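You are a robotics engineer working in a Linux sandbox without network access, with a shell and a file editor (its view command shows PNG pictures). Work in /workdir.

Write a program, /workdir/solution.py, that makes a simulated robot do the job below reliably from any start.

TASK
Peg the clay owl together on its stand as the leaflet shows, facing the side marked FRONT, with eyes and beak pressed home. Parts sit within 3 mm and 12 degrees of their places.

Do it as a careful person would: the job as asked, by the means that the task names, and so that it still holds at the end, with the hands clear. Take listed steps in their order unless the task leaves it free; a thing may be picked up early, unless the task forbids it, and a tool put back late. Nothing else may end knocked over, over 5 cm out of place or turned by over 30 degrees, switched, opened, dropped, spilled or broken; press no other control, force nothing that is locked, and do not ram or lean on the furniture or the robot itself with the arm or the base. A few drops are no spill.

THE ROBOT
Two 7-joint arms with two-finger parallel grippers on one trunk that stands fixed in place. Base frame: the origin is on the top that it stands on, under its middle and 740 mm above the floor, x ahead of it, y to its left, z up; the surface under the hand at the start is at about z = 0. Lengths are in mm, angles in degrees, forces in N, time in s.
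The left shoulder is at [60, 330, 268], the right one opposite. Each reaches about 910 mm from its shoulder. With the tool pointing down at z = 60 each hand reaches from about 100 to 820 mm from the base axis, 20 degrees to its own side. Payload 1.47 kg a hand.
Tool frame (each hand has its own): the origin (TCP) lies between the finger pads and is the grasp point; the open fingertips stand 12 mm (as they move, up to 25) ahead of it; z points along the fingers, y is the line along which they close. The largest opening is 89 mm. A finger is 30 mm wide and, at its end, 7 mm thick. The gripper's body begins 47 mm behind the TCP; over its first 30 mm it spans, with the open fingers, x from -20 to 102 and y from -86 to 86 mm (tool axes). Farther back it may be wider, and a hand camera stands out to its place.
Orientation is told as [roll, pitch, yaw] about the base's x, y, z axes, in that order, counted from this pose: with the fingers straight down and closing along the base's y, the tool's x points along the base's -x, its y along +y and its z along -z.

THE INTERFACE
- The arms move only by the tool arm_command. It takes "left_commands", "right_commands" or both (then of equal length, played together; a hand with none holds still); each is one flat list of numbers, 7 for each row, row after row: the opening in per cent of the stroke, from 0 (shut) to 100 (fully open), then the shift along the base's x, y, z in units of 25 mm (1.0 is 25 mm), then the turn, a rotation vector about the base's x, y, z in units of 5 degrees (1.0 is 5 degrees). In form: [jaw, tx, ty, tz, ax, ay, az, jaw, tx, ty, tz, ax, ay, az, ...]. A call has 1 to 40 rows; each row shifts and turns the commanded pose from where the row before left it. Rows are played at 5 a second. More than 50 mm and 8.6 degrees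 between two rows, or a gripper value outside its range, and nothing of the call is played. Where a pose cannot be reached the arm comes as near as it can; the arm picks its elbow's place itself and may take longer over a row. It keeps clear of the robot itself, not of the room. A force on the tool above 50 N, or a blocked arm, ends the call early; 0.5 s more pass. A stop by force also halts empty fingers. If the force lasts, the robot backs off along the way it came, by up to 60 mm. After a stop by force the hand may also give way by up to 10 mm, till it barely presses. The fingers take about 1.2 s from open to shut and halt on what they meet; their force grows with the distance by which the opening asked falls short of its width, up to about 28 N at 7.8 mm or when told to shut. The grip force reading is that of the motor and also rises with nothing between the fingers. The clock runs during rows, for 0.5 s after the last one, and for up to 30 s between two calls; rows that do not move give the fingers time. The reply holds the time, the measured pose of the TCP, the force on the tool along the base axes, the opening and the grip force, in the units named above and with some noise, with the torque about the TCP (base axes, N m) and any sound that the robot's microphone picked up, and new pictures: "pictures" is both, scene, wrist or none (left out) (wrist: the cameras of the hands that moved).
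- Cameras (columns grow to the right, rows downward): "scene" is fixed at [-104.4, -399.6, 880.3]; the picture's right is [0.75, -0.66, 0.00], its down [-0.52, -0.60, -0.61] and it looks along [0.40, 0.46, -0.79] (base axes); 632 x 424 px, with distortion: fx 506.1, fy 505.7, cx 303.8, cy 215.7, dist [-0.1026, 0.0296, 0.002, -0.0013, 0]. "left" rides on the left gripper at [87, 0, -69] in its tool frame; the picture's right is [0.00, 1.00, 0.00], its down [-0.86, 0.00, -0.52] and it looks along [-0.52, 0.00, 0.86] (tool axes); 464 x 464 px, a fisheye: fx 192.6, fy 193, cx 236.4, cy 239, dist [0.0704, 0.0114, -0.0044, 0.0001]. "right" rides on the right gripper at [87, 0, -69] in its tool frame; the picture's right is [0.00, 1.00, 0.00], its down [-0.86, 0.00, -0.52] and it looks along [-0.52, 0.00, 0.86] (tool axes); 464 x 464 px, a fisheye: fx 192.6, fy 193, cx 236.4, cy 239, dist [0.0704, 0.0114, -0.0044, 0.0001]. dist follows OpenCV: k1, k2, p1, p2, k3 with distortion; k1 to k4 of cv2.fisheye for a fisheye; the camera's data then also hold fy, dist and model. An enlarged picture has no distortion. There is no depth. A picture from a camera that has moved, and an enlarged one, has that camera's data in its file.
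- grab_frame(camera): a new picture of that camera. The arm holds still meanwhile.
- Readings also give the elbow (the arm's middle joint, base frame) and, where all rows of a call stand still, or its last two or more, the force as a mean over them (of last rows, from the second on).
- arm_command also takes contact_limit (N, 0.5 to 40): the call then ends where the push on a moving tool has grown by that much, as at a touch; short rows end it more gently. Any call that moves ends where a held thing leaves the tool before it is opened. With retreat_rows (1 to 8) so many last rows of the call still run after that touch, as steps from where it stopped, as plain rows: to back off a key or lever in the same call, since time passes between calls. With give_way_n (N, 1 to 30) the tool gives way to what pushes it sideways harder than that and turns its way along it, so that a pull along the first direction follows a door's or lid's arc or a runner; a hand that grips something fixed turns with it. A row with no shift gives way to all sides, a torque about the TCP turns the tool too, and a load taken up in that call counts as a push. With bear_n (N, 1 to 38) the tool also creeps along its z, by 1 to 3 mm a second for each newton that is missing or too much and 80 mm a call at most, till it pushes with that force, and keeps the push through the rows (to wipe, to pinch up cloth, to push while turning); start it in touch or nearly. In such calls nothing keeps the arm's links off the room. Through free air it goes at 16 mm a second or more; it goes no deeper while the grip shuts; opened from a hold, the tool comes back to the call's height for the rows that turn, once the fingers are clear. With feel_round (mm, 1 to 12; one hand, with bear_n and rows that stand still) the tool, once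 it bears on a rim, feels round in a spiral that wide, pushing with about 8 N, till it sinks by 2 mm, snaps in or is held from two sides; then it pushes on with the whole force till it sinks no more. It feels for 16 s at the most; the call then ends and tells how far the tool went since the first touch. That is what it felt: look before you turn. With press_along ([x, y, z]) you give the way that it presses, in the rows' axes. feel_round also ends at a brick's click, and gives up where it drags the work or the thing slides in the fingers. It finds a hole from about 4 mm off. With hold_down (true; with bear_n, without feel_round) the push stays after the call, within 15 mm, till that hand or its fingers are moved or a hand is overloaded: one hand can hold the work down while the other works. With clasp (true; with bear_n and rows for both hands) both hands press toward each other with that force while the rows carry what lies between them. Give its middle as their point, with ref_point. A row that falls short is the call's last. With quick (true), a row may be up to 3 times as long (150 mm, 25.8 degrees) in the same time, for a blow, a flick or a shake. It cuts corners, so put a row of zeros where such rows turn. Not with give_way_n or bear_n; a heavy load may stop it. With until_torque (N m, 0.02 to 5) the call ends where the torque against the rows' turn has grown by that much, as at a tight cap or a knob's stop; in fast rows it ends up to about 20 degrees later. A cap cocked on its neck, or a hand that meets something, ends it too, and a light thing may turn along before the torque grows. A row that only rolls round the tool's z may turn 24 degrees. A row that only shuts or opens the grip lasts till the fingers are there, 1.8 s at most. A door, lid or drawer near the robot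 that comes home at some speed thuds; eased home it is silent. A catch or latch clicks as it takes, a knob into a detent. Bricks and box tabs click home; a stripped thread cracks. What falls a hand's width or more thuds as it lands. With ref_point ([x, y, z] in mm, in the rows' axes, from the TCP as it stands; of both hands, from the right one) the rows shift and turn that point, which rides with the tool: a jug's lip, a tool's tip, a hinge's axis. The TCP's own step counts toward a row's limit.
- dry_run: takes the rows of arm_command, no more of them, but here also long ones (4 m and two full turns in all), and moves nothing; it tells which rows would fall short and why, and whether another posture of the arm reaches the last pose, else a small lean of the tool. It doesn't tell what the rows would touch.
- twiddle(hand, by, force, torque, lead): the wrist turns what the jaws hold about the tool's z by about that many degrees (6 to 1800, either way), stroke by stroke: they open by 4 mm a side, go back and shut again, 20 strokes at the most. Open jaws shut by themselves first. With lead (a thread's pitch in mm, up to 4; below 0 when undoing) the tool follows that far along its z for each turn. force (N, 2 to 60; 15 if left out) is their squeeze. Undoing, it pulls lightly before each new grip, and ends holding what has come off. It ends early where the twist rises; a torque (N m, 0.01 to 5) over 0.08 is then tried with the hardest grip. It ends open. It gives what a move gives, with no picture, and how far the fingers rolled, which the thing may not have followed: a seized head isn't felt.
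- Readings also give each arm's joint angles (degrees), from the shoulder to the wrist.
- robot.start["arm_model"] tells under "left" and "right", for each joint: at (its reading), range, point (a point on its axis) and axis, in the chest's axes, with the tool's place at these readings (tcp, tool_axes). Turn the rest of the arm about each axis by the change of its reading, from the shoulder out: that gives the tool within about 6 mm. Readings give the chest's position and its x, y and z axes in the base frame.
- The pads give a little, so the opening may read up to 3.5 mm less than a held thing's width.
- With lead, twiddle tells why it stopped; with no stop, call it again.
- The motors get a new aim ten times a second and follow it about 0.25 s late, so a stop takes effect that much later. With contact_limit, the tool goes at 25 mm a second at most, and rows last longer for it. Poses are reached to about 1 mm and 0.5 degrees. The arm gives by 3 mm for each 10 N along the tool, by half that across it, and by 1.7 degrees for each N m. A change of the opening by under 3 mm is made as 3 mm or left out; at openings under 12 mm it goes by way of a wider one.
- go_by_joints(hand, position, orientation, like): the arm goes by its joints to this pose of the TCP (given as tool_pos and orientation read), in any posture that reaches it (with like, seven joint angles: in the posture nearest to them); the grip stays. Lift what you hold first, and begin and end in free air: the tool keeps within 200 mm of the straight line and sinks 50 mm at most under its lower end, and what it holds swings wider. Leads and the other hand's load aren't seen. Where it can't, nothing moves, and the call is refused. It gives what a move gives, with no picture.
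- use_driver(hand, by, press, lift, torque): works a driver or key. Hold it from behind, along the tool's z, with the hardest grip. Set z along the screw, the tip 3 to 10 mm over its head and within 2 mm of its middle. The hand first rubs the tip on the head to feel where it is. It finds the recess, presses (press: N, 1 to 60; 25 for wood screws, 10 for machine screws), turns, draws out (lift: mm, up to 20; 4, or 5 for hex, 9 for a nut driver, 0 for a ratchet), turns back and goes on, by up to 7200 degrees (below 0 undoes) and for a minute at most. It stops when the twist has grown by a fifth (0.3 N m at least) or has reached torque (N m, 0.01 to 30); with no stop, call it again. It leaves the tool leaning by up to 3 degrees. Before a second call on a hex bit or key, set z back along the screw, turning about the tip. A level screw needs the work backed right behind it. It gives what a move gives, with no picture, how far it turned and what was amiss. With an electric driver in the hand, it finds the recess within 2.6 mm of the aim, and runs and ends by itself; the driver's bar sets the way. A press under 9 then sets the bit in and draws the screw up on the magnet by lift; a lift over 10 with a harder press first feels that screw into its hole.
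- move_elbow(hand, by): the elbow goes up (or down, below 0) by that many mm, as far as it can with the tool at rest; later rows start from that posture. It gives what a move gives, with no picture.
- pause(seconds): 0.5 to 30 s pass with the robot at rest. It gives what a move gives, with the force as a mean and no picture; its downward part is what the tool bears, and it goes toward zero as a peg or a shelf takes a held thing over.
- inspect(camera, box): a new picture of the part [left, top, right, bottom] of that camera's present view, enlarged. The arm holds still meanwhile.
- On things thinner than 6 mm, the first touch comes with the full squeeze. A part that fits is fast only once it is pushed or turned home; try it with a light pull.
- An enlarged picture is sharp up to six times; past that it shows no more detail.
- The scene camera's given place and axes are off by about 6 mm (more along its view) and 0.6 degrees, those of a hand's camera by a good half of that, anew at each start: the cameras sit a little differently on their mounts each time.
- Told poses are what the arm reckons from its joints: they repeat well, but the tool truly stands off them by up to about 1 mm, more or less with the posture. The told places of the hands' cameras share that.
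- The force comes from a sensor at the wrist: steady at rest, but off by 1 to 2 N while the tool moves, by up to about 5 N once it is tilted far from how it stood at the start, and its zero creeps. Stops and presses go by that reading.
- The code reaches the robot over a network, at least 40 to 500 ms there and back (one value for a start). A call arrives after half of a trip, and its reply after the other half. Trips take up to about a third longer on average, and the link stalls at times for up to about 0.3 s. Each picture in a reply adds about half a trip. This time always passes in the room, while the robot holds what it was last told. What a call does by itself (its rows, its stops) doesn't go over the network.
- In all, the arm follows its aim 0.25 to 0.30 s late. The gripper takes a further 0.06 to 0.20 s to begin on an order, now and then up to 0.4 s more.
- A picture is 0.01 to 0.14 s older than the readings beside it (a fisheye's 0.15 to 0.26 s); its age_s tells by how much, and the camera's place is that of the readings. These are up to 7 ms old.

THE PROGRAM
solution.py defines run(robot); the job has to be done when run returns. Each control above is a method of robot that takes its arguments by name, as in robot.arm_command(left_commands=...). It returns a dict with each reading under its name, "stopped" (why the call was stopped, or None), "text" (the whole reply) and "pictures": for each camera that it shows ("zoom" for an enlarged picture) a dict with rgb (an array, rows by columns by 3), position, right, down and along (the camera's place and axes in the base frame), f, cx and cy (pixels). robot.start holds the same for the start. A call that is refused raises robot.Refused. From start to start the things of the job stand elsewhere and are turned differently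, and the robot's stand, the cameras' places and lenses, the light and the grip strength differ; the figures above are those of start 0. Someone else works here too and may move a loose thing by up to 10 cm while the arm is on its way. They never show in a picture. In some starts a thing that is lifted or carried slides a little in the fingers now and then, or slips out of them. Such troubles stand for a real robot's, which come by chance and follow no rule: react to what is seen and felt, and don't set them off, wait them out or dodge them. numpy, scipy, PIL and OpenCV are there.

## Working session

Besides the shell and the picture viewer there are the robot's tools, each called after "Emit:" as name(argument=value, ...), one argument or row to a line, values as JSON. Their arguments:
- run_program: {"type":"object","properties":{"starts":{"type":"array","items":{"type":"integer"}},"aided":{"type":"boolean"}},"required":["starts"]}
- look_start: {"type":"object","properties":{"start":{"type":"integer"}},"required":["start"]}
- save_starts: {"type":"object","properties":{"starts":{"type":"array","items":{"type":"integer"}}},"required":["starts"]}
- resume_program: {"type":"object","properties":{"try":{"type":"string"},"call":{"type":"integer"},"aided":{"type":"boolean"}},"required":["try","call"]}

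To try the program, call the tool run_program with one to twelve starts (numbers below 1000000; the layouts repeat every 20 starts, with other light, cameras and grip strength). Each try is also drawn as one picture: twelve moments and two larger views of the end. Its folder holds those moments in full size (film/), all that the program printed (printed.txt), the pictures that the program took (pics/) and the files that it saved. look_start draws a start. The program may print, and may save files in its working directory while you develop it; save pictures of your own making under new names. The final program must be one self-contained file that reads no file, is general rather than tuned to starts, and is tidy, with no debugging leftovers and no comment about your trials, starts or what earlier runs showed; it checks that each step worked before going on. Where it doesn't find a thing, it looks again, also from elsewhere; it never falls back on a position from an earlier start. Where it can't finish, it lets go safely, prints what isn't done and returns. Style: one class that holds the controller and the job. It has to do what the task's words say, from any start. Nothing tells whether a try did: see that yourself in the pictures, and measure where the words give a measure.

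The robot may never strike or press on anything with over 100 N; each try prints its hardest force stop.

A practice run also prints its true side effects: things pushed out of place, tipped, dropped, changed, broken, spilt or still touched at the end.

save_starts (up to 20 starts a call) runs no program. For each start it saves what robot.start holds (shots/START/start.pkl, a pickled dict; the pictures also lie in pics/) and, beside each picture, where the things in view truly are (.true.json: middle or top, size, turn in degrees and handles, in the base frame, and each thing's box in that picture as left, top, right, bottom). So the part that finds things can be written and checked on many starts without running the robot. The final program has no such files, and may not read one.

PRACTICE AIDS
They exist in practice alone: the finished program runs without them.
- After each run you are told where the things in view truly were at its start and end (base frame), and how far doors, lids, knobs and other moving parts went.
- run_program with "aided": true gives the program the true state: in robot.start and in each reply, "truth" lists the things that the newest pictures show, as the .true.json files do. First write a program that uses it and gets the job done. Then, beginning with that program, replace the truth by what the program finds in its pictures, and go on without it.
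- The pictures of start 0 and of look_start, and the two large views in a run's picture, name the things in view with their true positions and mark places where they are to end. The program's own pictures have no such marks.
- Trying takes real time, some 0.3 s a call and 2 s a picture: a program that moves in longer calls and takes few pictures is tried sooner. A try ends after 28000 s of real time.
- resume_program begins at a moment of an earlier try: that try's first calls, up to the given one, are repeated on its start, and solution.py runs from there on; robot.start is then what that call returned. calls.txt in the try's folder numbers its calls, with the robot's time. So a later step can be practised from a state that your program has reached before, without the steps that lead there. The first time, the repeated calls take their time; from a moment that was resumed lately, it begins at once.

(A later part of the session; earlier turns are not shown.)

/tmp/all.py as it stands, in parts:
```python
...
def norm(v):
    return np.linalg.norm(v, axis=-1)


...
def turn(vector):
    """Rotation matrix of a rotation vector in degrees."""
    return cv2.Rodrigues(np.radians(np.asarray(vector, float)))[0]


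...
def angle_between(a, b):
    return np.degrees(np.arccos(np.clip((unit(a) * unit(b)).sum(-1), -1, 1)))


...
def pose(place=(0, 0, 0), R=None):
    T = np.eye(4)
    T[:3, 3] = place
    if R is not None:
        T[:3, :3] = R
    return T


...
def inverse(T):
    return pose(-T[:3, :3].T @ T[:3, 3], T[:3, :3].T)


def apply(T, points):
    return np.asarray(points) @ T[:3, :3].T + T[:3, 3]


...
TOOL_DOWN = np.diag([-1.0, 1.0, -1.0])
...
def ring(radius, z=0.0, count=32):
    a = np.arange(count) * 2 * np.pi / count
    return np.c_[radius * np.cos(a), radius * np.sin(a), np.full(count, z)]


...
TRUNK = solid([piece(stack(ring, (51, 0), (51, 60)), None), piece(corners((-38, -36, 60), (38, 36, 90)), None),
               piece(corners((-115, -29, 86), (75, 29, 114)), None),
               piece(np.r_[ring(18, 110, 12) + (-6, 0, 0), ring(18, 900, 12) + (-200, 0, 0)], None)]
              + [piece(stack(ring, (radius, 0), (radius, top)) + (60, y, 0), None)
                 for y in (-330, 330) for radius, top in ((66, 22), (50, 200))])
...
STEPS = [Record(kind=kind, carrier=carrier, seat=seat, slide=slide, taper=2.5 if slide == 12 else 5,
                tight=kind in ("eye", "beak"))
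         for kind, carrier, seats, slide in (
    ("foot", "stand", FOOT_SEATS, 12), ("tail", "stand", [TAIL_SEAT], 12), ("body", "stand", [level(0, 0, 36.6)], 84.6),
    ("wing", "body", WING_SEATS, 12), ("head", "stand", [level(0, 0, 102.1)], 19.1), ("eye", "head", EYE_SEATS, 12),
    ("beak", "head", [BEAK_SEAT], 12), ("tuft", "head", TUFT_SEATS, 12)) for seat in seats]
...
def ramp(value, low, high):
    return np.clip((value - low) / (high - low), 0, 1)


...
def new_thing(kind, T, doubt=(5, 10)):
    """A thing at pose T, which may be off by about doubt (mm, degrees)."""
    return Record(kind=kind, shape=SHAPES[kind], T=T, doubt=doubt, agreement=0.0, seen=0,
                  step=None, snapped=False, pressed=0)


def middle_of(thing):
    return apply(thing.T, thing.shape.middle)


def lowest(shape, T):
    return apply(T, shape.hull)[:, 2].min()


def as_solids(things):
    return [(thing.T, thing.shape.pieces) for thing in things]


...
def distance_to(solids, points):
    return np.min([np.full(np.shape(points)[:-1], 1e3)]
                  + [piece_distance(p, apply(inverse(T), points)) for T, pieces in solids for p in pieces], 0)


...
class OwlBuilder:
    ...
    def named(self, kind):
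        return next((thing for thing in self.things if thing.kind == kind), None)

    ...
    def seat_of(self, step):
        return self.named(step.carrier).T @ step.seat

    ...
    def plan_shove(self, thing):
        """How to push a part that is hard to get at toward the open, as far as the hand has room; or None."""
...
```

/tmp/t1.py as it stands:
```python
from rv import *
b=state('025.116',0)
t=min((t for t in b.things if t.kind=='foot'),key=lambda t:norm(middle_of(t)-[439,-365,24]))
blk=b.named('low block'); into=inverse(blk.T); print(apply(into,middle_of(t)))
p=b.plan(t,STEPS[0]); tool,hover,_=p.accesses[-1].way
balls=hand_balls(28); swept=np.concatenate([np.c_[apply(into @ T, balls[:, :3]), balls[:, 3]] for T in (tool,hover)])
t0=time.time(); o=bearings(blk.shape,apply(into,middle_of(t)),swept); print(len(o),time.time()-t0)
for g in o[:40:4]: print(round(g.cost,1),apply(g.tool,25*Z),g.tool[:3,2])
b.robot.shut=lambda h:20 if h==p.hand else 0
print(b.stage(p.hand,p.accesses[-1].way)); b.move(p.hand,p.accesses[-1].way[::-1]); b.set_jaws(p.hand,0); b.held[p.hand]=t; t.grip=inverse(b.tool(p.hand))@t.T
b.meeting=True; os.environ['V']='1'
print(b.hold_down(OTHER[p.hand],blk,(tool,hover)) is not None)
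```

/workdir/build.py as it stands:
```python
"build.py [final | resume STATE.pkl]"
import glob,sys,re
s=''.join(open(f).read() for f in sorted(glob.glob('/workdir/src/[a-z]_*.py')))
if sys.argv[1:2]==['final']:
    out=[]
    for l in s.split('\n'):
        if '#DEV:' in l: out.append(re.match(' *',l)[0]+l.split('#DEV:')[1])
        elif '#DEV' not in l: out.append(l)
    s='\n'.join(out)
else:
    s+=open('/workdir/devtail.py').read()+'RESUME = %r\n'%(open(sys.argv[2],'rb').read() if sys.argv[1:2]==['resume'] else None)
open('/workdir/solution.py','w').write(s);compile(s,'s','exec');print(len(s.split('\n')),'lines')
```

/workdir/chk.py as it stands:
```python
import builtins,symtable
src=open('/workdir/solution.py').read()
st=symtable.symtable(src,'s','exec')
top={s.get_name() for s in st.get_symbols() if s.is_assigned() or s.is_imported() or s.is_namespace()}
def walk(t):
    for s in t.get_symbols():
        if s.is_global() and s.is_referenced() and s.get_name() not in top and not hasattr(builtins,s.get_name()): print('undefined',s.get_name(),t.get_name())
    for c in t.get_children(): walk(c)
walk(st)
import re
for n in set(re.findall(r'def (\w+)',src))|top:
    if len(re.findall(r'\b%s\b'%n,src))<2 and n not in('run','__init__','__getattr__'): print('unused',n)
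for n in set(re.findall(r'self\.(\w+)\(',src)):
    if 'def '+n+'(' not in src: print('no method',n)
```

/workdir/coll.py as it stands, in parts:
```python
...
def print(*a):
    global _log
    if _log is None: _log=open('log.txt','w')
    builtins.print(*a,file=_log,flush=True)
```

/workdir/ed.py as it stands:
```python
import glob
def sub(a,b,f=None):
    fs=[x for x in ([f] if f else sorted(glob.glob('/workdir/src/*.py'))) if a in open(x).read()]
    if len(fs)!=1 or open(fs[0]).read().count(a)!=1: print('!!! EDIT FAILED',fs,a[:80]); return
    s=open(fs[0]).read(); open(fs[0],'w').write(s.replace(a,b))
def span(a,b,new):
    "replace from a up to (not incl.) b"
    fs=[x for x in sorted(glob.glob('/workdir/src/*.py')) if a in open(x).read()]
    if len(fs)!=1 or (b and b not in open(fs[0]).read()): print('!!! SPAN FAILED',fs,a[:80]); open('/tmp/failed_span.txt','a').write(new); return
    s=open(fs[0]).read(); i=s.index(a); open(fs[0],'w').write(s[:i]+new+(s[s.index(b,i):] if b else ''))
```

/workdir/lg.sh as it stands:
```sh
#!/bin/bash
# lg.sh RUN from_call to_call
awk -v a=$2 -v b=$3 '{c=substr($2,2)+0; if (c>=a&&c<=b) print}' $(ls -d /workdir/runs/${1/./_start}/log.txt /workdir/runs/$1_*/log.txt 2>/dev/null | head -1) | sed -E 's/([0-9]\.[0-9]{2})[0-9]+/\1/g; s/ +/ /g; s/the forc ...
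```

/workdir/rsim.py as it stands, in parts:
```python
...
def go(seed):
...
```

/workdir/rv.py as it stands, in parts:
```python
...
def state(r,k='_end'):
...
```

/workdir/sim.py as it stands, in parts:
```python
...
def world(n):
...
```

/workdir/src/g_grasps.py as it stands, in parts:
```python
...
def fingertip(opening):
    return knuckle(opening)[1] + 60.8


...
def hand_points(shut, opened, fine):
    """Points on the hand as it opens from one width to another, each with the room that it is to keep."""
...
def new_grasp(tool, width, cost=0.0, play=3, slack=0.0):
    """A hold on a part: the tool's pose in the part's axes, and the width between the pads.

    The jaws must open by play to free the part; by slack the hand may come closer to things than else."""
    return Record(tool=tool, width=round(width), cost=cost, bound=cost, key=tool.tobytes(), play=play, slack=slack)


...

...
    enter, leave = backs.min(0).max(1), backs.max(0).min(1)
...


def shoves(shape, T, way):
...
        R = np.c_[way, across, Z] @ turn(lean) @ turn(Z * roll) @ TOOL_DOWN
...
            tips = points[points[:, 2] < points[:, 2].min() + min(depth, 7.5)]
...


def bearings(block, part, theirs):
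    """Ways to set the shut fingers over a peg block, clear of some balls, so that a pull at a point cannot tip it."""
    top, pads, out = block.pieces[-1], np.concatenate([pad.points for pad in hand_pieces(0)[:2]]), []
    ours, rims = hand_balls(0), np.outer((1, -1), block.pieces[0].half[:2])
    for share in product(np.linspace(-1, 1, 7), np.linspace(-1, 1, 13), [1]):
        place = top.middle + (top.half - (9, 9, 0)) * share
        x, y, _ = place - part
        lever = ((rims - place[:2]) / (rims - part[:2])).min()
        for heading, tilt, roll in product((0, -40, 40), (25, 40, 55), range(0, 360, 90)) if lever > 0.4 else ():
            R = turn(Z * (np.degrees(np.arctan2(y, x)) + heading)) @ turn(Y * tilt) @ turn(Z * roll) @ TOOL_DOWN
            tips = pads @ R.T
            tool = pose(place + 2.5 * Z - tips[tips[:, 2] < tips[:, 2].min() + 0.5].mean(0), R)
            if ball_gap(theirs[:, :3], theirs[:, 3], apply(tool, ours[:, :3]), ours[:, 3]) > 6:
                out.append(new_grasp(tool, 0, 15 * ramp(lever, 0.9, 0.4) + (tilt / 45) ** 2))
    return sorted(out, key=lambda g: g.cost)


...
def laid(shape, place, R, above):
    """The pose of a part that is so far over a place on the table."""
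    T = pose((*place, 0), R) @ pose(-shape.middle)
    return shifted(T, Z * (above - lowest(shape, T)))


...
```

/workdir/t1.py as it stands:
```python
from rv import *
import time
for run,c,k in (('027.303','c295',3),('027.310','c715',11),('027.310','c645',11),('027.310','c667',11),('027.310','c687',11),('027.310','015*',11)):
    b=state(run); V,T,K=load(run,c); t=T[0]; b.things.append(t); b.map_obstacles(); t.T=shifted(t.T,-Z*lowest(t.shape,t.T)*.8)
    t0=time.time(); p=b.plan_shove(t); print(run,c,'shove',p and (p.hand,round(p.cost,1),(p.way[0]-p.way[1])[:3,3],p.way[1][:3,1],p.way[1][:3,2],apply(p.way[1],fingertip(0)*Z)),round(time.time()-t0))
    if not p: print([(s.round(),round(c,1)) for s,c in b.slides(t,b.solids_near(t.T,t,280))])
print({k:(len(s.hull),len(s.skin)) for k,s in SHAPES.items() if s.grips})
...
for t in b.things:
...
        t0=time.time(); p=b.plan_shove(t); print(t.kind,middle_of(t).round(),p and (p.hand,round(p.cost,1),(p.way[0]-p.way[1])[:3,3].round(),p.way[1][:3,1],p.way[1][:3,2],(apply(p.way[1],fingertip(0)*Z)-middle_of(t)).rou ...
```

```bash
cd /workdir && cat > e3.py <<'E'
from ed import *
span('def shoves(shape, T, way):','def bearings(','''def leads(points, way, margin):
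    """How far shut fingers must go back against a way to be behind points in the tool's axes; nan where they miss."""
    corner = np.array([15.2, 7.15, fingertip(0)]) + margin
    backs = (np.array([[(-corner[0], -corner[1], -40)], [corner]]) - points) / (way + 1e-9)
    enter, leave = backs.min(0).max(1), backs.max(0).min(1)
    return np.where(enter < leave, leave, np.nan)


def shoves(shape, T, way):
    """Ways to set the shut fingers behind a part at T, the lower and squarer the better, to push it a level way."""
    skin = apply(T, np.r_[shape.hull, shape.skin[::len(shape.skin) // 400]])
    hand, across = hand_points(0, 0, True)[:, :3], np.cross(Z, way)
    sides, top = (skin - apply(T, shape.pieces[0].middle)) @ across, skin[:, 2].max()
    height = top - max(skin[:, 2].min(), 0)
    leans = [(0 * Z, 0)] + [(tilt * axis, k % 2) for tilt in (20, 35, 50, 65) for k, axis in enumerate(ring(1, 0, 8))]
    for (lean, skew), roll in product(leans, range(0, 360, 90)):
        R = np.c_[way, across, Z] @ turn(lean) @ turn(Z * roll) @ TOOL_DOWN
        points, cost = hand @ R.T, (norm(lean) / 45) ** 2 + 4 * (1 - abs(R[:, 1] @ way)) + 4 * skew
        for (depth, dislike), aside in product(((height - 3.2, 0), (height / 2.5, 4), (2, 10)), (0, -4, 4)):
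            tips = points[points[:, 2] < points[:, 2].min() + min(depth, 7.5)]
            target = skin[skin[:, 2] > top - depth]
            place = (target.min(0) + target.max(0) - tips.min(0) - tips.max(0)) / 2 + aside * across
            place[2] = top - depth - points[:, 2].min()
            caught = sides[np.isfinite(leads((skin - place) @ R, way @ R, -1))]
            if len(caught):
                place -= way * (np.nanmax(leads((skin - place) @ R, way @ R, 1.2)) + min(depth / 4, 3))
                glancing = ramp(min(caught.max(), -caught.min()), 5, -2)
                yield new_grasp(inverse(T) @ pose(place, R), 0, cost + dislike + 8 * glancing)


''')
E
python3 e3.py; cat >> t1.py <<'E'
b=state('027.310',0)
for t in b.things:
    if t.shape.grips and lowest(t.shape,t.T)<4:
        t0=time.time(); p=b.plan_shove(t); print(t.kind,middle_of(t).round(),p and (p.hand,round(p.cost,1),(p.way[0]-p.way[1])[:3,3].round(),p.way[1][:3,1],p.way[1][:3,2],(apply(p.way[1],fingertip(0)*Z)-middle_of(t)).round()),round(time.time()-t0))
E
python3 t1.py
```

```text
027.303 c295 shove ('left', 10.0, array([-27.29, 102.43,   0.08]), array([-0.97, -0.26,  0.  ]), array([ 0.2 , -0.74, -0.64]), array([607.29, 127.32,  44.74])) 16
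027.310 c715 shove ('right', 20.1, array([-106.  ,   -0.13,    0.17]), array([ 0.  , -0.94,  0.34]), array([ 0.  , -0.34, -0.94]), array([326.08,  89.52,  10.25])) 4
027.310 c645 shove ('right', 20.2, array([-106.  ,   -0.13,    0.17]), array([ 0.  , -0.94,  0.34]), array([ 0.  , -0.34, -0.94]), array([326.03,  89.54,  10.22])) 4
027.310 c667 shove ('right', 20.4, array([-106.  ,   -0.13,    0.17]), array([ 0.  , -0.94,  0.34]), array([ 0.  , -0.34, -0.94]), array([326.09,  88.94,  10.41])) 4
027.310 c687 shove ('right', 19.7, array([-106.  ,   -0.13,    0.17]), array([ 0.  , -0.94,  0.34]), array([ 0.  , -0.34, -0.94]), array([326.37,  89.51,  10.24])) 4
027.310 015* shove ('right', 11.1, array([-106.  ,   -0.13,    0.17]), array([ 1.,  0., -0.]), array([-0.,  0., -1.]), array([317.43,  92.09,  10.98])) 6
{'foot': (322, 1334), 'tail': (322, 2133), 'wing': (405, 3600), 'tuft': (289, 635), 'beak': (128, 468), 'eye': (128, 668), 'body': (507, 6710), 'head': (506, 4828)}
wing [399.  91.   8.] ('left', 15.9, array([-25.,  25.,   0.]), array([-0.66,  0.66,  0.34]), array([-0.24,  0.24, -0.94]), array([ 29., -28.,  -2.])) 8
tail [ 191. -129.    6.] ('left', 8.7, array([-23., -40.,   0.]), array([-0.5 , -0.87,  0.  ]), array([ 0.3 , -0.17, -0.94]), array([21., 16.,  2.])) 10
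foot [408. -67.  12.] ('left', 6.4, array([  0., -66.,  -0.]), array([-0.,  1.,  0.]), array([ 0.34,  0.  , -0.94]), array([ 4., 22., -4.])) 7
foot [427.   0.   9.] ('right', 8.8, array([-18., -31.,   0.]), array([ 0.5 ,  0.87, -0.  ]), array([-0., -0., -1.]), array([13., 21., -5.])) 7
wing [181. 216.   6.] ('right', 8.2, array([ 15., -54.,  -0.]), array([ 0.26, -0.97, -0.  ]), array([-0.33, -0.09, -0.94]), array([-16.,  30.,   2.])) 9
body [106. -15.  33.] ('left', 7.6, array([53., 92., -0.]), array([-0.71,  0.41,  0.57]), array([-0.5 ,  0.29, -0.82]), array([-27., -40., -26.])) 9
head [269. 302.  20.] ('right', 4.6, array([102.,  28.,  -0.]), array([-0.97, -0.26,  0.  ]), array([ 0.,  0., -1.]), array([-41.,  -6., -17.])) 13
eye [ 242. -403.   11.] ('left', 10.0, array([106.,   0.,  -0.]), array([ 0.  , -0.94,  0.34]), array([ 0.  , -0.34, -0.94]), array([-30.,  -4.,  -6.])) 21
tuft [  63. -148.    6.] ('left', 11.2, array([ 92., -53.,  -0.]), array([ 0.87, -0.5 , -0.  ]), array([-0., -0., -1.]), array([-17.,  10.,  -3.])) 17
tuft [292.  88.   9.] ('left', 12.6, array([-106.,   -0.,    0.]), array([ 1.,  0., -0.]), array([-0.,  0., -1.]), array([25.,  4.,  2.])) 6
```

```bash
cd /workdir && sed -n 70,110p sim.py; cat rs.py
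```

```text
    def wrap(name,f):
        g=getattr(b,name)
        def w(*a,**k):
            r=g(*a,**k); o=f(r,*a)
            if o: out.append(o)
            return r
        setattr(b,name,w)
    tl=lambda a:'%.0f/%d'%(a.cost,angle_between(a.way[0][:3,2],-Z))
    wrap('take',lambda r,h,t,a:h[0]+tl(a)); wrap('insert',lambda r,h,s,a:'>'+tl(a)); wrap('pass_over',lambda r,*a:'P'); wrap('lay',lambda r,*a:'LAY')
    wrap('stage',lambda r,*a:not r and 'NOSTAGE'); wrap('offer',lambda r,*a:not r and 'NOOFFER'); wrap('plan',lambda r,t,s:not r and 'NONE' not in out[-1] and 'NONE@%s'%middle_of(t).round())
    wrap('aim',lambda r,*a:not r and 'noaim')
    for step in steps:
        t0=time.time(); out.append('| '+step.kind)
        cand=[t for t in b.things if t.kind==step.kind and t.step is None]
        if not cand: out.append('absent');continue
        if not b.do_step(step):
            out.append('FAILED'); b.held={h:None for h in HANDS}; cand[0].step=step
        b.seated(step).T=b.seat_of(step); out.append('(%.0fs)'%(time.time()-t0))
    print(tag,' '.join(out),'calls',b.robot.n,'rows',b.robot.rows,flush=True)
if __name__=='__main__':
    for n in map(int,sys.argv[1:]): tryall(world(n),n)
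import sys,re
L=open(sys.argv[1]).read().split('\n'); n=0
for l in L:
    if re.match(r'\d+ \|',l):
        n+=1; p=l.split(' | '); bad=[x for x in p[1:] if re.search('NONE|FAILED|NOOFFER|NOSTAGE.*NOSTAGE|LAY.*LAY',x)]
        if bad: print(p[0],' | '.join(x[:260] for x in bad))
    elif l.strip() not in ('','[]'): print(l[:250])
print(n,'layouts')
```

```bash
cd /workdir && cat > dsim.py <<'E'
"dropped parts, offline: dsim.py from to"
from rsim import *
def dworld(seed):
    rng=np.random.default_rng(seed); b=world(seed%20); k=int(rng.integers(12)); step=STEPS[k]
    for s in STEPS[:k]:
        c=[t for t in b.things if t.kind==s.kind and t.step is None]
        t=c[0] if c else new_thing(s.kind,np.eye(4))
        if not c: b.things.append(t)
        t.T=b.seat_of(s); t.step=s; t.snapped=True
    c=[t for t in b.things if t.kind==step.kind and t.step is None]
    b.things=[t for t in b.things if all(t is not x for x in c)]
    t=new_thing(step.kind,np.eye(4)); S=as_solids(b.things)+[(np.eye(4),TRUNK.pieces)]+b.wall_solids; st=b.named('stand').T[:2,3]
    a=middle_of(c[0])[:2] if c else st+rng.normal(0,150,2)
    while True:
        p=a+(st-a)*rng.random()+rng.normal(0,40,2); R=turn(Z*rng.uniform(0,360))@turn(X*rng.choice(t.shape.rests))
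        if t.kind in('body','head') and rng.random()<.4: R=turn(Z*rng.uniform(0,360))@turn(Y*rng.choice([90,-90]))
        P=apply(laid(t.shape,p,R,0),t.shape.skin[::5])
        if distance_to(S,P).min()>0: break
    d=turn(Z*rng.uniform(0,360))@X; L=rng.exponential(200 if t.kind in('body','head','eye') else 70); s=0
    while s<L and distance_to(S,P+(s+1)*d).min()>0.2 and (p+(s+1)*d[:2]>b.edges[0]+25).all() and (p+s*d[:2])[1]<b.edges[1][1]-25: s+=1
    if s<L and rng.random()<.6: s=max(s-rng.exponential(10),0)
    t.T=laid(t.shape,p+s*d[:2],R,0); b.things.append(t)
    return b,step,t,distance_to(S,P+s*d).min()
def dgo(seed):
    import rsim
    b,step,t,gap=dworld(seed); rsim.rworld=lambda s:b
    ta=tryall; rsim.tryall=lambda b,tag:ta(b,'%d %s gap%.0f tilt%.0f'%(tag,middle_of(t).round(),gap,angle_between(t.T[:3,2],Z)),[step])
    rsim.go(seed)
if __name__=='__main__':
    for s in (range(int(sys.argv[1]),int(sys.argv[2])) if sys.argv[1]!='-l' else map(int,sys.argv[2:])):
        try: dgo(s)
        except Exception: print(s,'ERR',traceback.format_exc()[-400:])
E
timeout 170 python3 dsim.py 0 10 | grep -v '^ *\[\]' | cut -c1-200; python3 chk.py; python3 build.py
```

```text
0 [505. -19.   6.] gap9 tilt95 | tuft l2/5 F LAY l2/5 P >1/0 (22s) calls 43 rows 289
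1 [191. -31.   6.] gap24 tilt66 | wing l0/15 >1/49 (3s) calls 17 rows 125
2 [407.  38.   6.] gap4 tilt95 | tuft F l1/15 P >1/0 (14s) calls 39 rows 371
    ['tuft:SHOVE11']
3 [ 305. -110.    8.] gap5 tilt119 | beak l0/19 P >1/49 (37s) calls 29 rows 231
4 [421. -85.  11.] gap3 tilt0 | eye l0/40 >1/71 (2s) calls 16 rows 135
5 [ 143. -323.    8.] gap7 tilt53 | eye NONE@[ 143. -323.    8.] F FAILED (13s) calls 0 rows 0
    ['eye:NOSHOVE']
6 [199. 273.  14.] gap21 tilt90 | wing r1/0 P >3/19 (8s) calls 30 rows 244
7 [491.  54.   6.] gap24 tilt95 | tuft l1/5 P >1/0 (3s) calls 28 rows 198
8 [308. -84.  11.] gap13 tilt90 | eye l0/0 >1/89 (1s) calls 18 rows 162
9 [258. -15.  14.] gap1 tilt90 | wing r0/20 >7/70 (2s) calls 19 rows 140
2733 lines
```

```bash
cd /workdir
rm -rf old/src_h; cp -r src old/src_h; nohup nice -n 19 python3 dsim.py 10 400 > dsim1.txt 2>&1 &
sleep 2; df -h /workdir | tail -1
```

```text
/dev/vda        252G  8.4G   73G  11% /
```

Emit:
run_program(
  starts=[410,417,403,405,414,418,406],
)

```text
start 410: the program ran to its end; ended at 1686 s after 774 calls; force stops 0; side effects: none; picture: runs/031_start410/film.png
truly, at the start (base frame, mm): owl body middle [106.0, -15.0, 33.0], turned 35.0 degrees; owl head middle [269.0, 302.0, 20.0], turned -103.0 degrees; ear tuft middle [293.0, 88.0, 8.0], turned -88.0 degrees; owl foot middle [408.0, -68.0, 12.0], turned 104.0 degrees; owl wing middle [399.0, 91.0, 8.0], turned 71.0 degrees; ear tuft middle [63.0, -148.0, 6.0], turned 175.0 degrees; owl foot middle [428.0, 0.0, 8.0], turned 152.0 degrees; owl wing middle [181.0, 216.0, 6.0], turned 155.0 degrees; owl tail middle [190.0, -130.0, 6.0], turned 46.0 degrees; owl eye middle [306.0, -245.0, 21.0], turned -78.0 degrees; owl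 eye middle [241.0, -403.0, 11.0], turned 177.0 degrees; owl beak middle [352.0, -236.0, 26.0], turned -78.0 degrees; low peg block middle [323.0, -216.0, 11.0], turned -78.0 degrees; owl leaflet middle [569.0, -34.0, 133.0], turned -94.0 degrees; tall peg block middle [373.0, 200.0, 27.0], turned -90.0 degrees
truly, at the end (base frame, mm): owl body middle [310.0, 0.0, 69.0], turned -91.0 degrees; owl head middle [313.0, 0.0, 122.0], turned -89.0 degrees; ear tuft middle [311.0, -13.0, 146.0], turned -88.0 degrees; owl foot middle [272.0, 17.0, 37.0], turned -110.0 degrees; owl wing middle [309.0, -24.0, 73.0], turned -93.0 degrees; ear tuft middle [310.0, 14.0, 146.0], turned -89.0 degrees; owl foot middle [272.0, -17.0, 37.0], turned -70.0 degrees; owl wing middle [311.0, 24.0, 73.0], turned 89.0 degrees; owl tail middle [344.0, 0.0, 46.0], turned 90.0 degrees; owl eye middle [292.0, -12.0, 126.0], turned 91.0 degrees; owl eye middle [292.0, 12.0, 126.0], turned 91.0 degrees; owl beak middle [288.0, 0.0, 111.0], turned 91.0 degrees; low peg block middle [323.0, -215.0, 11.0], turned -78.0 degrees; tall peg block middle [373.0, 200.0, 27.0], turned -90.0 degrees
The owl is pegged together.

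start 417: the program ran to its end; ended at 1672 s after 669 calls; force stops 0; side effects: none; picture: runs/031_start417/film.png
truly, at the start (base frame, mm): owl body middle [190.0, 217.0, 33.0], turned 18.0 degrees; owl head middle [231.0, 341.0, 20.0], turned -95.0 degrees; ear tuft middle [156.0, 134.0, 6.0], turned 58.0 degrees; owl foot middle [316.0, -106.0, 12.0], turned -138.0 degrees; owl wing middle [74.0, 127.0, 6.0], turned -44.0 degrees; ear tuft middle [109.0, -175.0, 6.0], turned 71.0 degrees; owl foot middle [383.0, -138.0, 8.0], turned -86.0 degrees; owl wing middle [102.0, 189.0, 6.0], turned -177.0 degrees; owl tail middle [305.0, -205.0, 6.0], turned -125.0 degrees; owl eye middle [200.0, -209.0, 21.0], turned -85.0 degrees; owl eye middle [205.0, -259.0, 21.0], turned -85.0 degrees; owl beak middle [247.0, -205.0, 26.0], turned -85.0 degrees; owl leaflet middle [483.0, 132.0, 133.0], turned -91.0 degrees; low peg block middle [220.0, -182.0, 11.0], turned -85.0 degrees; tall peg block middle [323.0, 250.0, 27.0], turned -90.0 degrees
truly, at the end (base frame, mm): owl body middle [260.0, 50.0, 69.0], turned -89.0 degrees; owl head middle [263.0, 50.0, 122.0], turned -88.0 degrees; ear tuft middle [260.0, 64.0, 146.0], turned -87.0 degrees; owl foot middle [223.0, 33.0, 37.0], turned -69.0 degrees; owl wing middle [260.0, 27.0, 73.0], turned -90.0 degrees; ear tuft middle [260.0, 37.0, 146.0], turned 92.0 degrees; owl foot middle [223.0, 67.0, 37.0], turned -109.0 degrees; owl wing middle [259.0, 74.0, 73.0], turned 91.0 degrees; owl tail middle [294.0, 50.0, 46.0], turned 89.0 degrees; owl eye middle [242.0, 61.0, 126.0], turned 92.0 degrees; owl eye middle [242.0, 38.0, 126.0], turned 92.0 degrees; owl beak middle [238.0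, 49.0, 111.0], turned 92.0 degrees; tall peg block middle [323.0, 250.0, 27.0], turned -90.0 degrees; low peg block middle [220.0, -182.0, 11.0], turned -85.0 degrees
The owl is pegged together.

start 403: the program ran to its end; ended at 2140 s after 871 calls; force stops 0; side effects: none; picture: runs/031_start403/film.png
truly, at the start (base frame, mm): owl body middle [463.0, 293.0, 33.0], turned -52.0 degrees; owl head middle [167.0, 144.0, 20.0], turned -115.0 degrees; ear tuft middle [167.0, -116.0, 6.0], turned 11.0 degrees; owl foot middle [367.0, -126.0, 8.0], turned -113.0 degrees; owl wing middle [220.0, 25.0, 7.0], turned 119.0 degrees; ear tuft middle [194.0, -60.0, 6.0], turned -24.0 degrees; owl foot middle [457.0, -309.0, 8.0], turned 87.0 degrees; owl wing middle [252.0, 235.0, 6.0], turned 174.0 degrees; owl tail middle [327.0, -409.0, 6.0], turned -99.0 degrees; owl eye middle [268.0, -275.0, 21.0], turned -90.0 degrees; owl eye middle [143.0, -424.0, 11.0], turned 48.0 degrees; owl beak middle [315.0, -275.0, 26.0], turned -90.0 degrees; low peg block middle [290.0, -250.0, 11.0], turned -90.0 degrees; owl leaflet middle [536.0, -35.0, 133.0], turned -86.0 degrees; tall peg block middle [373.0, 200.0, 27.0], turned -90.0 degrees
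truly, at the end (base frame, mm): owl body middle [310.0, 0.0, 69.0], turned -92.0 degrees; owl head middle [313.0, 0.0, 122.0], turned -90.0 degrees; ear tuft middle [310.0, -13.0, 146.0], turned 90.0 degrees; owl foot middle [272.0, 17.0, 37.0], turned -110.0 degrees; owl wing middle [309.0, -24.0, 73.0], turned -93.0 degrees; ear tuft middle [310.0, 14.0, 146.0], turned 90.0 degrees; owl foot middle [273.0, -17.0, 37.0], turned -70.0 degrees; owl wing middle [311.0, 23.0, 73.0], turned 88.0 degrees; owl tail middle [344.0, 0.0, 46.0], turned 89.0 degrees; owl eye middle [292.0, 12.0, 126.0], turned 90.0 degrees; owl eye middle [292.0, -12.0, 126.0], turned 90.0 degrees; owl beak middle [288.0, 0.0, 111.0], turned -90.0 degrees; tall peg block middle [373.0, 200.0, 27.0], turned -90.0 degrees
The owl is pegged together.

start 405: the program ran to its end; ended at 1686 s after 669 calls; force stops 0; side effects: none; picture: runs/031_start405/film.png
truly, at the start (base frame, mm): owl body middle [115.0, 131.0, 33.0], turned 47.0 degrees; owl head middle [195.0, 288.0, 20.0], turned -63.0 degrees; ear tuft middle [299.0, -129.0, 6.0], turned -115.0 degrees; owl foot middle [175.0, 21.0, 8.0], turned 124.0 degrees; owl wing middle [173.0, 497.0, 6.0], turned -116.0 degrees; ear tuft middle [377.0, -91.0, 6.0], turned -50.0 degrees; owl foot middle [450.0, 134.0, 12.0], turned -97.0 degrees; owl wing middle [368.0, -13.0, 6.0], turned -70.0 degrees; owl tail middle [205.0, 188.0, 6.0], turned -48.0 degrees; owl eye middle [125.0, -169.0, 21.0], turned -111.0 degrees; owl eye middle [215.0, -337.0, 11.0], turned 97.0 degrees; owl beak middle [168.0, -186.0, 26.0], turned -111.0 degrees; tall peg block middle [373.0, 300.0, 27.0], turned -90.0 degrees;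 owl leaflet middle [579.0, 90.0, 133.0], turned -90.0 degrees; low peg block middle [154.0, -154.0, 11.0], turned -111.0 degrees
truly, at the end (base frame, mm): owl body middle [310.0, 100.0, 69.0], turned -90.0 degrees; owl head middle [313.0, 100.0, 122.0], turned -91.0 degrees; ear tuft middle [310.0, 87.0, 146.0], turned -91.0 degrees; owl foot middle [273.0, 83.0, 37.0], turned -70.0 degrees; owl wing middle [310.0, 76.0, 73.0], turned -90.0 degrees; ear tuft middle [311.0, 113.0, 146.0], turned -91.0 degrees; owl foot middle [273.0, 116.0, 37.0], turned -110.0 degrees; owl wing middle [311.0, 123.0, 73.0], turned 90.0 degrees; owl tail middle [344.0, 100.0, 46.0], turned -90.0 degrees; owl eye middle [292.0, 112.0, 126.0], turned -91.0 degrees; owl eye middle [292.0, 88.0, 126.0], turned -91.0 degrees; owl beak middle [288.0, 100.0, 111.0], turned 89.0 degrees; tall peg block middle [373.0, 300.0, 27.0], turned -90.0 degrees; owl leaflet middle [579.0, 90.0, 133.0], turned -90.0 degrees
The owl is pegged together.

start 414: the program ran to its end; ended at 1467 s after 678 calls; force stops 0; side effects: none; picture: runs/031_start414/film.png
truly, at the start (base frame, mm): owl body middle [163.0, 187.0, 33.0], turned 109.0 degrees; owl head middle [282.0, 424.0, 20.0], turned -117.0 degrees; ear tuft middle [216.0, 57.0, 6.0], turned 57.0 degrees; owl foot middle [381.0, -141.0, 8.0], turned -66.0 degrees; owl wing middle [373.0, 19.0, 20.0], turned -120.0 degrees; ear tuft middle [424.0, 6.0, 6.0], turned -28.0 degrees; owl foot middle [125.0, 35.0, 12.0], turned -57.0 degrees; owl wing middle [367.0, 422.0, 6.0], turned -118.0 degrees; owl tail middle [334.0, -347.0, 6.0], turned 70.0 degrees; owl eye middle [184.0, -120.0, 21.0], turned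 -58.0 degrees; owl eye middle [224.0, -283.0, 11.0], turned -79.0 degrees; owl beak middle [223.0, -94.0, 26.0], turned -58.0 degrees; low peg block middle [189.0, -87.0, 11.0], turned -58.0 degrees; owl leaflet middle [578.0, 114.0, 133.0], turned -89.0 degrees; tall peg block middle [373.0, 300.0, 27.0], turned -90.0 degrees
truly, at the end (base frame, mm): owl body middle [310.0, 100.0, 69.0], turned -90.0 degrees; owl head middle [313.0, 100.0, 122.0], turned -91.0 degrees; ear tuft middle [310.0, 87.0, 146.0], turned 89.0 degrees; owl foot middle [272.0, 117.0, 37.0], turned -110.0 degrees; owl wing middle [310.0, 124.0, 73.0], turned 90.0 degrees; ear tuft middle [311.0, 113.0, 146.0], turned -90.0 degrees; owl foot middle [273.0, 83.0, 37.0], turned -70.0 degrees; owl wing middle [310.0, 76.0, 73.0], turned -93.0 degrees; owl tail middle [344.0, 100.0, 46.0], turned 90.0 degrees; owl eye middle [292.0, 88.0, 126.0], turned -91.0 degrees; owl eye middle [292.0, 112.0, 126.0], turned 89.0 degrees; owl beak middle [288.0, 100.0, 111.0], turned -91.0 degrees; tall peg block middle [373.0, 300.0, 27.0], turned -90.0 degrees; owl leaflet middle [578.0, 114.0, 133.0], turned -89.0 degrees; low peg block middle [189.0, -87.0, 11.0], turned -58.0 degrees
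The owl is pegged together.

start 418: the program ran to its end; ended at 1343 s after 655 calls; force stops 0; side effects: none; picture: runs/031_start418/film.png
truly, at the start (base frame, mm): owl body middle [80.0, 96.0, 33.0], turned 83.0 degrees; owl head middle [252.0, 245.0, 20.0], turned -96.0 degrees; ear tuft middle [252.0, 41.0, 6.0], turned -158.0 degrees; owl foot middle [498.0, 82.0, 8.0], turned 43.0 degrees; owl wing middle [236.0, 93.0, 6.0], turned 176.0 degrees; ear tuft middle [228.0, -309.0, 6.0], turned 109.0 degrees; owl foot middle [241.0, -387.0, 8.0], turned -47.0 degrees; owl wing middle [317.0, 220.0, 6.0], turned 31.0 degrees; owl tail middle [414.0, -314.0, 6.0], turned 147.0 degrees; owl eye middle [287.0, -200.0, 21.0], turned -58.0 degrees; owl eye middle [314.0, -242.0, 21.0], turned -58.0 degrees; owl beak middle [327.0, -175.0, 26.0], turned -58.0 degrees; low peg block middle [293.0, -167.0, 11.0], turned -58.0 degrees; owl leaflet middle [629.0, 50.0, 133.0], turned -90.0 degrees; tall peg block middle [423.0, 250.0, 27.0], turned -90.0 degrees
truly, at the end (base frame, mm): owl body middle [360.0, 50.0, 69.0], turned -90.0 degrees; owl head middle [363.0, 50.0, 122.0], turned -90.0 degrees; ear tuft middle [360.0, 36.0, 146.0], turned 89.0 degrees; owl foot middle [322.0, 67.0, 37.0], turned -110.0 degrees; owl wing middle [360.0, 73.0, 73.0], turned 90.0 degrees; ear tuft middle [361.0, 63.0, 146.0], turned 90.0 degrees; owl foot middle [323.0, 33.0, 37.0], turned -70.0 degrees; owl wing middle [360.0, 26.0, 73.0], turned -92.0 degrees; owl tail middle [394.0, 50.0, 46.0], turned -90.0 degrees; owl eye middle [342.0, 38.0, 126.0], turned -90.0 degrees; owl eye middle [342.0, 62.0, 126.0], turned 90.0 degrees; owl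 beak middle [338.0, 50.0, 111.0], turned -90.0 degrees; tall peg block middle [423.0, 250.0, 27.0], turned -90.0 degrees
The owl is pegged together.

start 406: the program ran to its end; ended at 1418 s after 667 calls; force stops 0; side effects: none; picture: runs/031_start406/film.png
truly, at the start (base frame, mm): owl body middle [229.0, 139.0, 33.0], turned -178.0 degrees; owl head middle [264.0, 231.0, 20.0], turned -81.0 degrees; ear tuft middle [479.0, 35.0, 6.0], turned 59.0 degrees; owl foot middle [311.0, 174.0, 8.0], turned 110.0 degrees; owl wing middle [418.0, 416.0, 6.0], turned -114.0 degrees; ear tuft middle [509.0, -254.0, 6.0], turned -50.0 degrees; owl foot middle [203.0, -127.0, 8.0], turned 124.0 degrees; owl wing middle [284.0, 374.0, 6.0], turned -139.0 degrees; owl tail middle [200.0, -27.0, 6.0], turned 125.0 degrees; owl eye middle [325.0, -228.0, 21.0], turned -95.0 degrees; owl eye middle [428.0, -341.0, 11.0], turned 148.0 degrees; owl beak middle [372.0, -232.0, 26.0], turned -95.0 degrees; low peg block middle [349.0, -205.0, 11.0], turned -95.0 degrees; tall peg block middle [423.0, 250.0, 27.0], turned -90.0 degrees; owl leaflet middle [615.0, -1.0, 133.0], turned -89.0 degrees
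truly, at the end (base frame, mm): owl body middle [360.0, 50.0, 69.0], turned -90.0 degrees; owl head middle [363.0, 50.0, 122.0], turned -91.0 degrees; ear tuft middle [360.0, 37.0, 146.0], turned -91.0 degrees; owl foot middle [322.0, 33.0, 37.0], turned -70.0 degrees; owl wing middle [359.0, 74.0, 73.0], turned 90.0 degrees; ear tuft middle [361.0, 64.0, 146.0], turned 89.0 degrees; owl foot middle [322.0, 67.0, 37.0], turned -110.0 degrees; owl wing middle [360.0, 26.0, 73.0], turned -89.0 degrees; owl tail middle [394.0, 50.0, 46.0], turned 90.0 degrees; owl eye middle [342.0, 39.0, 126.0], turned 89.0 degrees; owl eye middle [342.0, 62.0, 126.0], turned 89.0 degrees; owl beak middle [338.0, 51.0, 111.0], turned -91.0 degrees; tall peg block middle [423.0, 250.0, 27.0], turned -90.0 degrees
The owl is pegged together.
```

```bash
cd /workdir; python3 sm.py 031 | sed -E 's/( S-?[0-9.]+){6,}/ …/' | cut -c1-260; grep -h dots runs/031*/log.txt | awk '{printf "%s%s%s%s; ",$4,$5,$6,$7}'
```

```text
== 031_start403 
 c96 0 foot: L-direct11 QERR@c98 d10 o nr o p3 S0.3 
 c131 1 foot: R-lay19 fit0.52@c144 d- lay@c144 forget-foot L-direct12 d5 o nr o p2 S-0.2 
 c218 2 tail: R-pass14 nr PASS d0 nr o nr o p0 S-0.1 
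 c348 5 wing: SHOVE@c348 forget-wing L-direct4 d2 o o p-0 S-0.5 
 c413 6 head: R-direct1 nr nr nr d1 o o p0 S-0.1 
 c498 8 eye: R-direct12 d- lay@c512 forget-eye R-direct10 d6 nr QERR@c689 nr o o p1 h20 S0.2 
== 031_start405 nr 
 c94 0 foot: L-pass18 PASS fit0.45@c123 d3 o o p1 (2,-1,5) p2 (0,-1,4) p1 S0.0 
 c152 1 foot: R-lay19 d- lay@c164 forget-foot L-direct10 d6 o o p3 S-0.1 
 c274 3 body: R-direct1 forget-body R-direct3 d1 o o p0 S-0.1 
 c480 8 eye: L-direct8 nr d2 o o p1 h20 S0.4 
 c557 10 tuft: L-pass12 nr PASS d0 o o p0 S0.2 
== 031_start406 
 c138 1 foot: R-lay19 d- lay@c150 forget-foot L-direct14 d10 o nr o p2 S0.1 
 c295 4 wing: L-direct2 d1 o!gap PASS d3 o o p1 S0.2 
 c547 10 tuft: R-pass12 nr PASS d0 o o p-0 S0.1 
 c597 11 tuft: R-pass16 PASS d0 o d1 o o p-0 …
== 031_start410 QERR@c74 
 c107 0 foot: L-pass14 PASS fit0.50@c137 d2 o o p-0 S-0.1 
 c157 1 foot: L-lay19 d- lay@c170 forget-foot L-direct13 d6 o o p4 S0.0 
 c348 5 wing: L-makeshift32 nr d- lay@c365 forget-wing L-direct5 d2 o o p0 S0.0 
 c420 6 head: R-direct1 nr d0 QERR@c442 o nr o p0 S0.1 
 c536 9 beak: L-direct12 nr d1 o o p1 h20 S0.2 
 c631 11 tuft: SHOVE@c631 forget-tuft R-lay25 d- lay@c692 forget-tuft R-pass14 PASS d1 o o p-0 …
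== 031_start414 nr 
 c151 1 foot: L-pass16 PASS fit0.37@c183 d0 o o p0 S-0.3 
 c203 2 tail: R-pass14 fit0.00@c210 forget-tail R-pass24 nr nr nr R-pass28 nr nr nr R-pass31 nr nr nr R-pass35 nr nr nr L-makeshift36 PASS d4 o o p2 (-1,1,4) p2 (-1,1,2) p2 S-0.2 
 c334 4 wing: R-direct4 d4 o!gap d13 o o p3 S0.2 
 c414 6 head: L-direct2 nr d1 o nr o p-0 S0.1 
== 031_start417 
 c87 0 foot: L-direct11 fit0.63@c101 d3 o o p1 S0.0 
 c121 1 foot: L-pass14 PASS fit0.64@c149 d1 o o p1 (2,-2,5) p1 (2,-1,4) p2 S-0.8 
 c465 9 beak: L-direct15 d- lay@c480 forget-beak R-pass28 hidden@c518 PASS d5 o o p1 h20 S0.4 
== 031_start418 
 c78 0 foot: R-lay19 d- lay@c91 forget-foot L-direct7 d5 o o p1 S0.1 
 c154 1 foot: L-lay20 fit0.61@c167 d- lay@c167 forget-foot R-direct13 d6 o o p4 S-0.1 
 c485 9 beak: R-direct9 fit0.62@c493 d7 o o p1 h20 S0.2 
 c578 11 tuft: L-pass17 PASS d0 o o p0 S0.1 STRAIGHTEN@c627 … nr
[1.251.04]2; [1.31.04]2; [1.360.78]4; [1.041.04]2; [0.911.04]3; [0.911.24]4; [1.041.04]2; [1.261.04]3; [1.040.76]2; [1.110.76]3; [1.340.8]4; [0.961.04]2; [0.961.04]3; [0.961.26]4; [1.251.04]2; [1.280.86]4; [1.041.04]2; [1.041.04]3; [0.941.04]4; [0.941.29]5; [1.040.75]2; [1.240.75]3; [1.310.82]4; [1.041.18]2; [1.040.84]2; [1.20.84]3; [1.290.84]4; [1.040.92]2; [1.340.92]3; [1.041.04]2; [1.281.04]3; [1.270.71]4; [1.041.04]2; [1.231.04]3; [1.040.8]2; [1.040.8]3; [1.040.8]4; [1.040.8]5; [1.10.8]6; [1.10.8]7; [1.280.83]4; 
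```

```bash
cd /workdir && grep -c gap dsim1.txt; grep -E "FAILED|ERR" dsim1.txt | sed -E 's/NONE@\[[^]]*\]/NONE/g; s/calls.*//' | cut -c1-150; grep -c SHOVE dsim1.txt
```

```text
83
3
```

```bash
cd /workdir && ./lg.sh 031.403 498 690 190 | sed -E 's/array//g' | head -50; echo; ./lg.sh 031.414 203 250 150 | head -50
```

```text
1153 c498 refit eye 2 [(0.98, 136), (0.93, 493)] [ 0.08 -0.17 0.67] 1.04
1153 c498 SEATED eye [ 0.19 -0.02 0.49] 0.31
1153 c498 ==== STEP 8 eye clock 1210.4
1159 c498 PLAN eye right direct 11.8 [ 142.34 -424.15 11.02] tilts [50.0, 79.0] origin [-16.6 -0. 23.83] 21
1172 c506 refit eye 1 [(1.0, 171)] [-0.65 -0.15 -0.05] 0.04
1174 c508 down [-0.15 -0.15 -0.32] [-2.4, -2.2, 0.1]
1175 c509 width 20.8 [-2.4, -2.3, 0.2] 28.2
1178 c512 refit eye 1 [(0.99, 194)] [-0.14 0.14 0.04] 0.29
1195 c512 deliver right None None
1207 c512 lay [32, 20, 19, 21]
1250 c524 forget eye
1269 c535 spots [(([ 309., -321., 24.]), 'grey', 461, 2), (([ 251., -252., 23.]), 'grey', 260, 2), (([ 339., -271., 13.]), 'grey', 215, 2), (([ 337., -300., 22.]), 'grey'
1299 c551 examine [ 250.99 -251.87 22.52] grey 260 3 ('eye', 0.22, ([ 245.86, -246.93, 24.66]), 134, 10.8)
1322 c561 examine [ 337.95 -223.93 10. ] grey 158 3 ('eye', 0.25, ([ 324.31, -218.23, 25.36]), 129, 11.5)
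1328 c565 examine [ 341.05 -203.62 10. ] grey 45 2 ('eye', 0.2, ([ 326.42, -205.29, 23.68]), 97, 12.1)
1332 c567 examine [ 341.05 -203.62 10. ] grey 45 3 ('eye', 0.13, ([ 324.85, -196.97, 22.18]), 74, 12.3)
1376 c593 spots [(([ 308., -320., 21.]), 'grey', 421, 3), (([ 334., -275., 12.]), 'grey', 131, 2), (([ 336., -299., 20.]), 'grey', 86, 3), (([ 248., -252., 18.]), 'grey',
1385 c602 examine [ 307.51 -320.23 20.83] grey 421 2 ('eye', 0.21, ([ 312.11, -320.82, 27.56]), 77, 17.6)
1394 c605 examine [ 307.51 -320.23 20.83] grey 421 3 ('eye', 0.11, ([ 289.81, -305.52, 19.63]), 36, 10.2)
1396 c605 examine [ 333.56 -274.58 11.56] grey 131 2 ('eye', 0.22, ([ 333.95, -267.4 , 27.7 ]), 120, 14.1)
1400 c607 examine [ 335.64 -299.02 19.88] grey 86 2 ('eye', 0.25, ([ 337.4 , -293.14, 24.1 ]), 94, 13.0)
1406 c609 examine [ 335.64 -299.02 19.88] grey 86 3 ('eye', 0.17, ([ 334.96, -292.67, 25.75]), 116, 12.4)
1408 c609 examine [ 247.63 -252.5 18.19] grey 117 2 ('eye', 0.17, ([ 245.17, -246.86, 22.51]), 96, 11.0)
1422 c615 examine [ 332.43 -230.82 10. ] grey 103 2 ('eye', 0.19, ([ 328.95, -225.06, 19.97]), 69, 10.5)
1483 c649 spots [(([487., 385., 10.]), 'grey', 308, 1), (([ -41., -351., 10.]), 'grey', 154, 1), (([-32., 305., 10.]), 'grey', 110, 1), (([-41., 329., 10.]), 'grey', 88, 
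1492 c654 examine [486.88 385. 10. ] grey 308 2 ('eye', 0.78, ([478.57, 390.99, 11.02]), 0, -0.1)
1501 c656 examine [486.88 385. 10. ] grey 308 3 ('eye', 0.82, ([478.86, 390.69, 11.16]), 0, 0.1)
1505 c656 PLAN eye right direct 9.9 [478.86 390.69 11.11] tilts [40.0, 71.0] origin [-14.36 0. 25.57] 21
1518 c663 refit eye 1 [(1.0, 174)] [-1. -0.64 0.06] 0.24
1520 c665 down [-0.47 0.39 0.45] [2.7, -0.8, -2.0]
1522 c666 width 21.3 [2.6, -1.0, -1.9] 27.6
1525 c669 refit eye 1 [(0.99, 195)] [0.36 0.36 0.1 ] 2.52
1525 c669 deliver right (6.3, ([ 0.75, -0.59, -0.29])) None
1529 c669 no route left 241 116
1590 c689 QERR left [-131. -21. -8. 85. 25. 73. -140.] [-63. -16. 65. 149. 68. 96. 145.] [ 17. 6. -16. 0. -3. -6. 2.] 7.51
1595 c689 no route left 143 183

 417 c203 refit foot 2 [(0.97, 150), (0.77, 102)] [ 0.51 -0.35 -0.47] 0.67
 417 c203 SEATED foot [ 0.09 -0.59 -0.29] 0.83
 417 c203 ==== STEP 2 tail clock 416.3
 421 c203 PLAN tail right pass 14.1 [ 335.56 -346.51 6.3 ] tilts [12.0, 80.0] origin [17.1 -0. 19.61] 8
 433 c210 sought 0.0 0.0
 433 c210 refit tail 1 [(0.0, 190)] [0. 0. 0.] 1.70e-06
 434 c212 forget tail
 446 c220 spots [(array([ 280., -400., 10.]), 'brown', 572, 1), (array([239., -84., 19.]), 'grey', 485, 2), (array([ 239., -137., 19.]), 'grey', 606, 
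 454 c224 examine [ 279.55 -400.29 10. ] brown 572 2 ('tail', 0.99, array([ 274.49, -399.32, 7.19]), 92, 1.2)
 458 c224 PLAN tail right pass 23.8 [ 274.49 -399.32 6.26] tilts [22.0, 70.0] origin [-18.3 -0. 17.48] 8
 461 c224 no route right 102 2
 469 c225 no route right 143 2
 475 c227 no route right 153 2
 478 c227 PLAN tail right pass 27.7 [ 274.49 -399.32 6.26] tilts [12.0, 80.0] origin [17.1 -0. 19.61] 8
 481 c227 no route right 109 1
 488 c228 no route right 93 1
 494 c230 no route right 134 1
 501 c230 PLAN tail right pass 30.8 [ 274.49 -399.32 6.26] tilts [22.0, 70.0] origin [-18.3 -0. 17.48] 8
 504 c230 no route right 151 2
 510 c231 no route right 162 2
 516 c233 no route right 148 2
 520 c233 PLAN tail right pass 34.7 [ 274.49 -399.32 6.26] tilts [12.0, 80.0] origin [17.1 -0. 19.61] 8
 522 c233 no route right 60 1
 528 c234 no route right 82 1
 534 c236 no route right 70 1
 539 c236 PLAN tail left makeshift 36.4 [ 274.49 -399.32 6.26] tilts [20.0] origin [-8.3 9.76 19.97] 44
 553 c244 refit tail 1 [(0.99, 219)] [ 0.22 -0.17 0.49] 0.28
 555 c246 down [-0.12 -0.51 -0.19] [-0.1, -0.1, 0.0]
 557 c247 width 44.0 [0.0, -0.1, 0.1] 23.4
 560 c250 refit tail 1 [(0.99, 197)] [ 0.25 -0.17 0.15] 0.31
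 580 c250 deliver left None ('PASS', 6.4)
```

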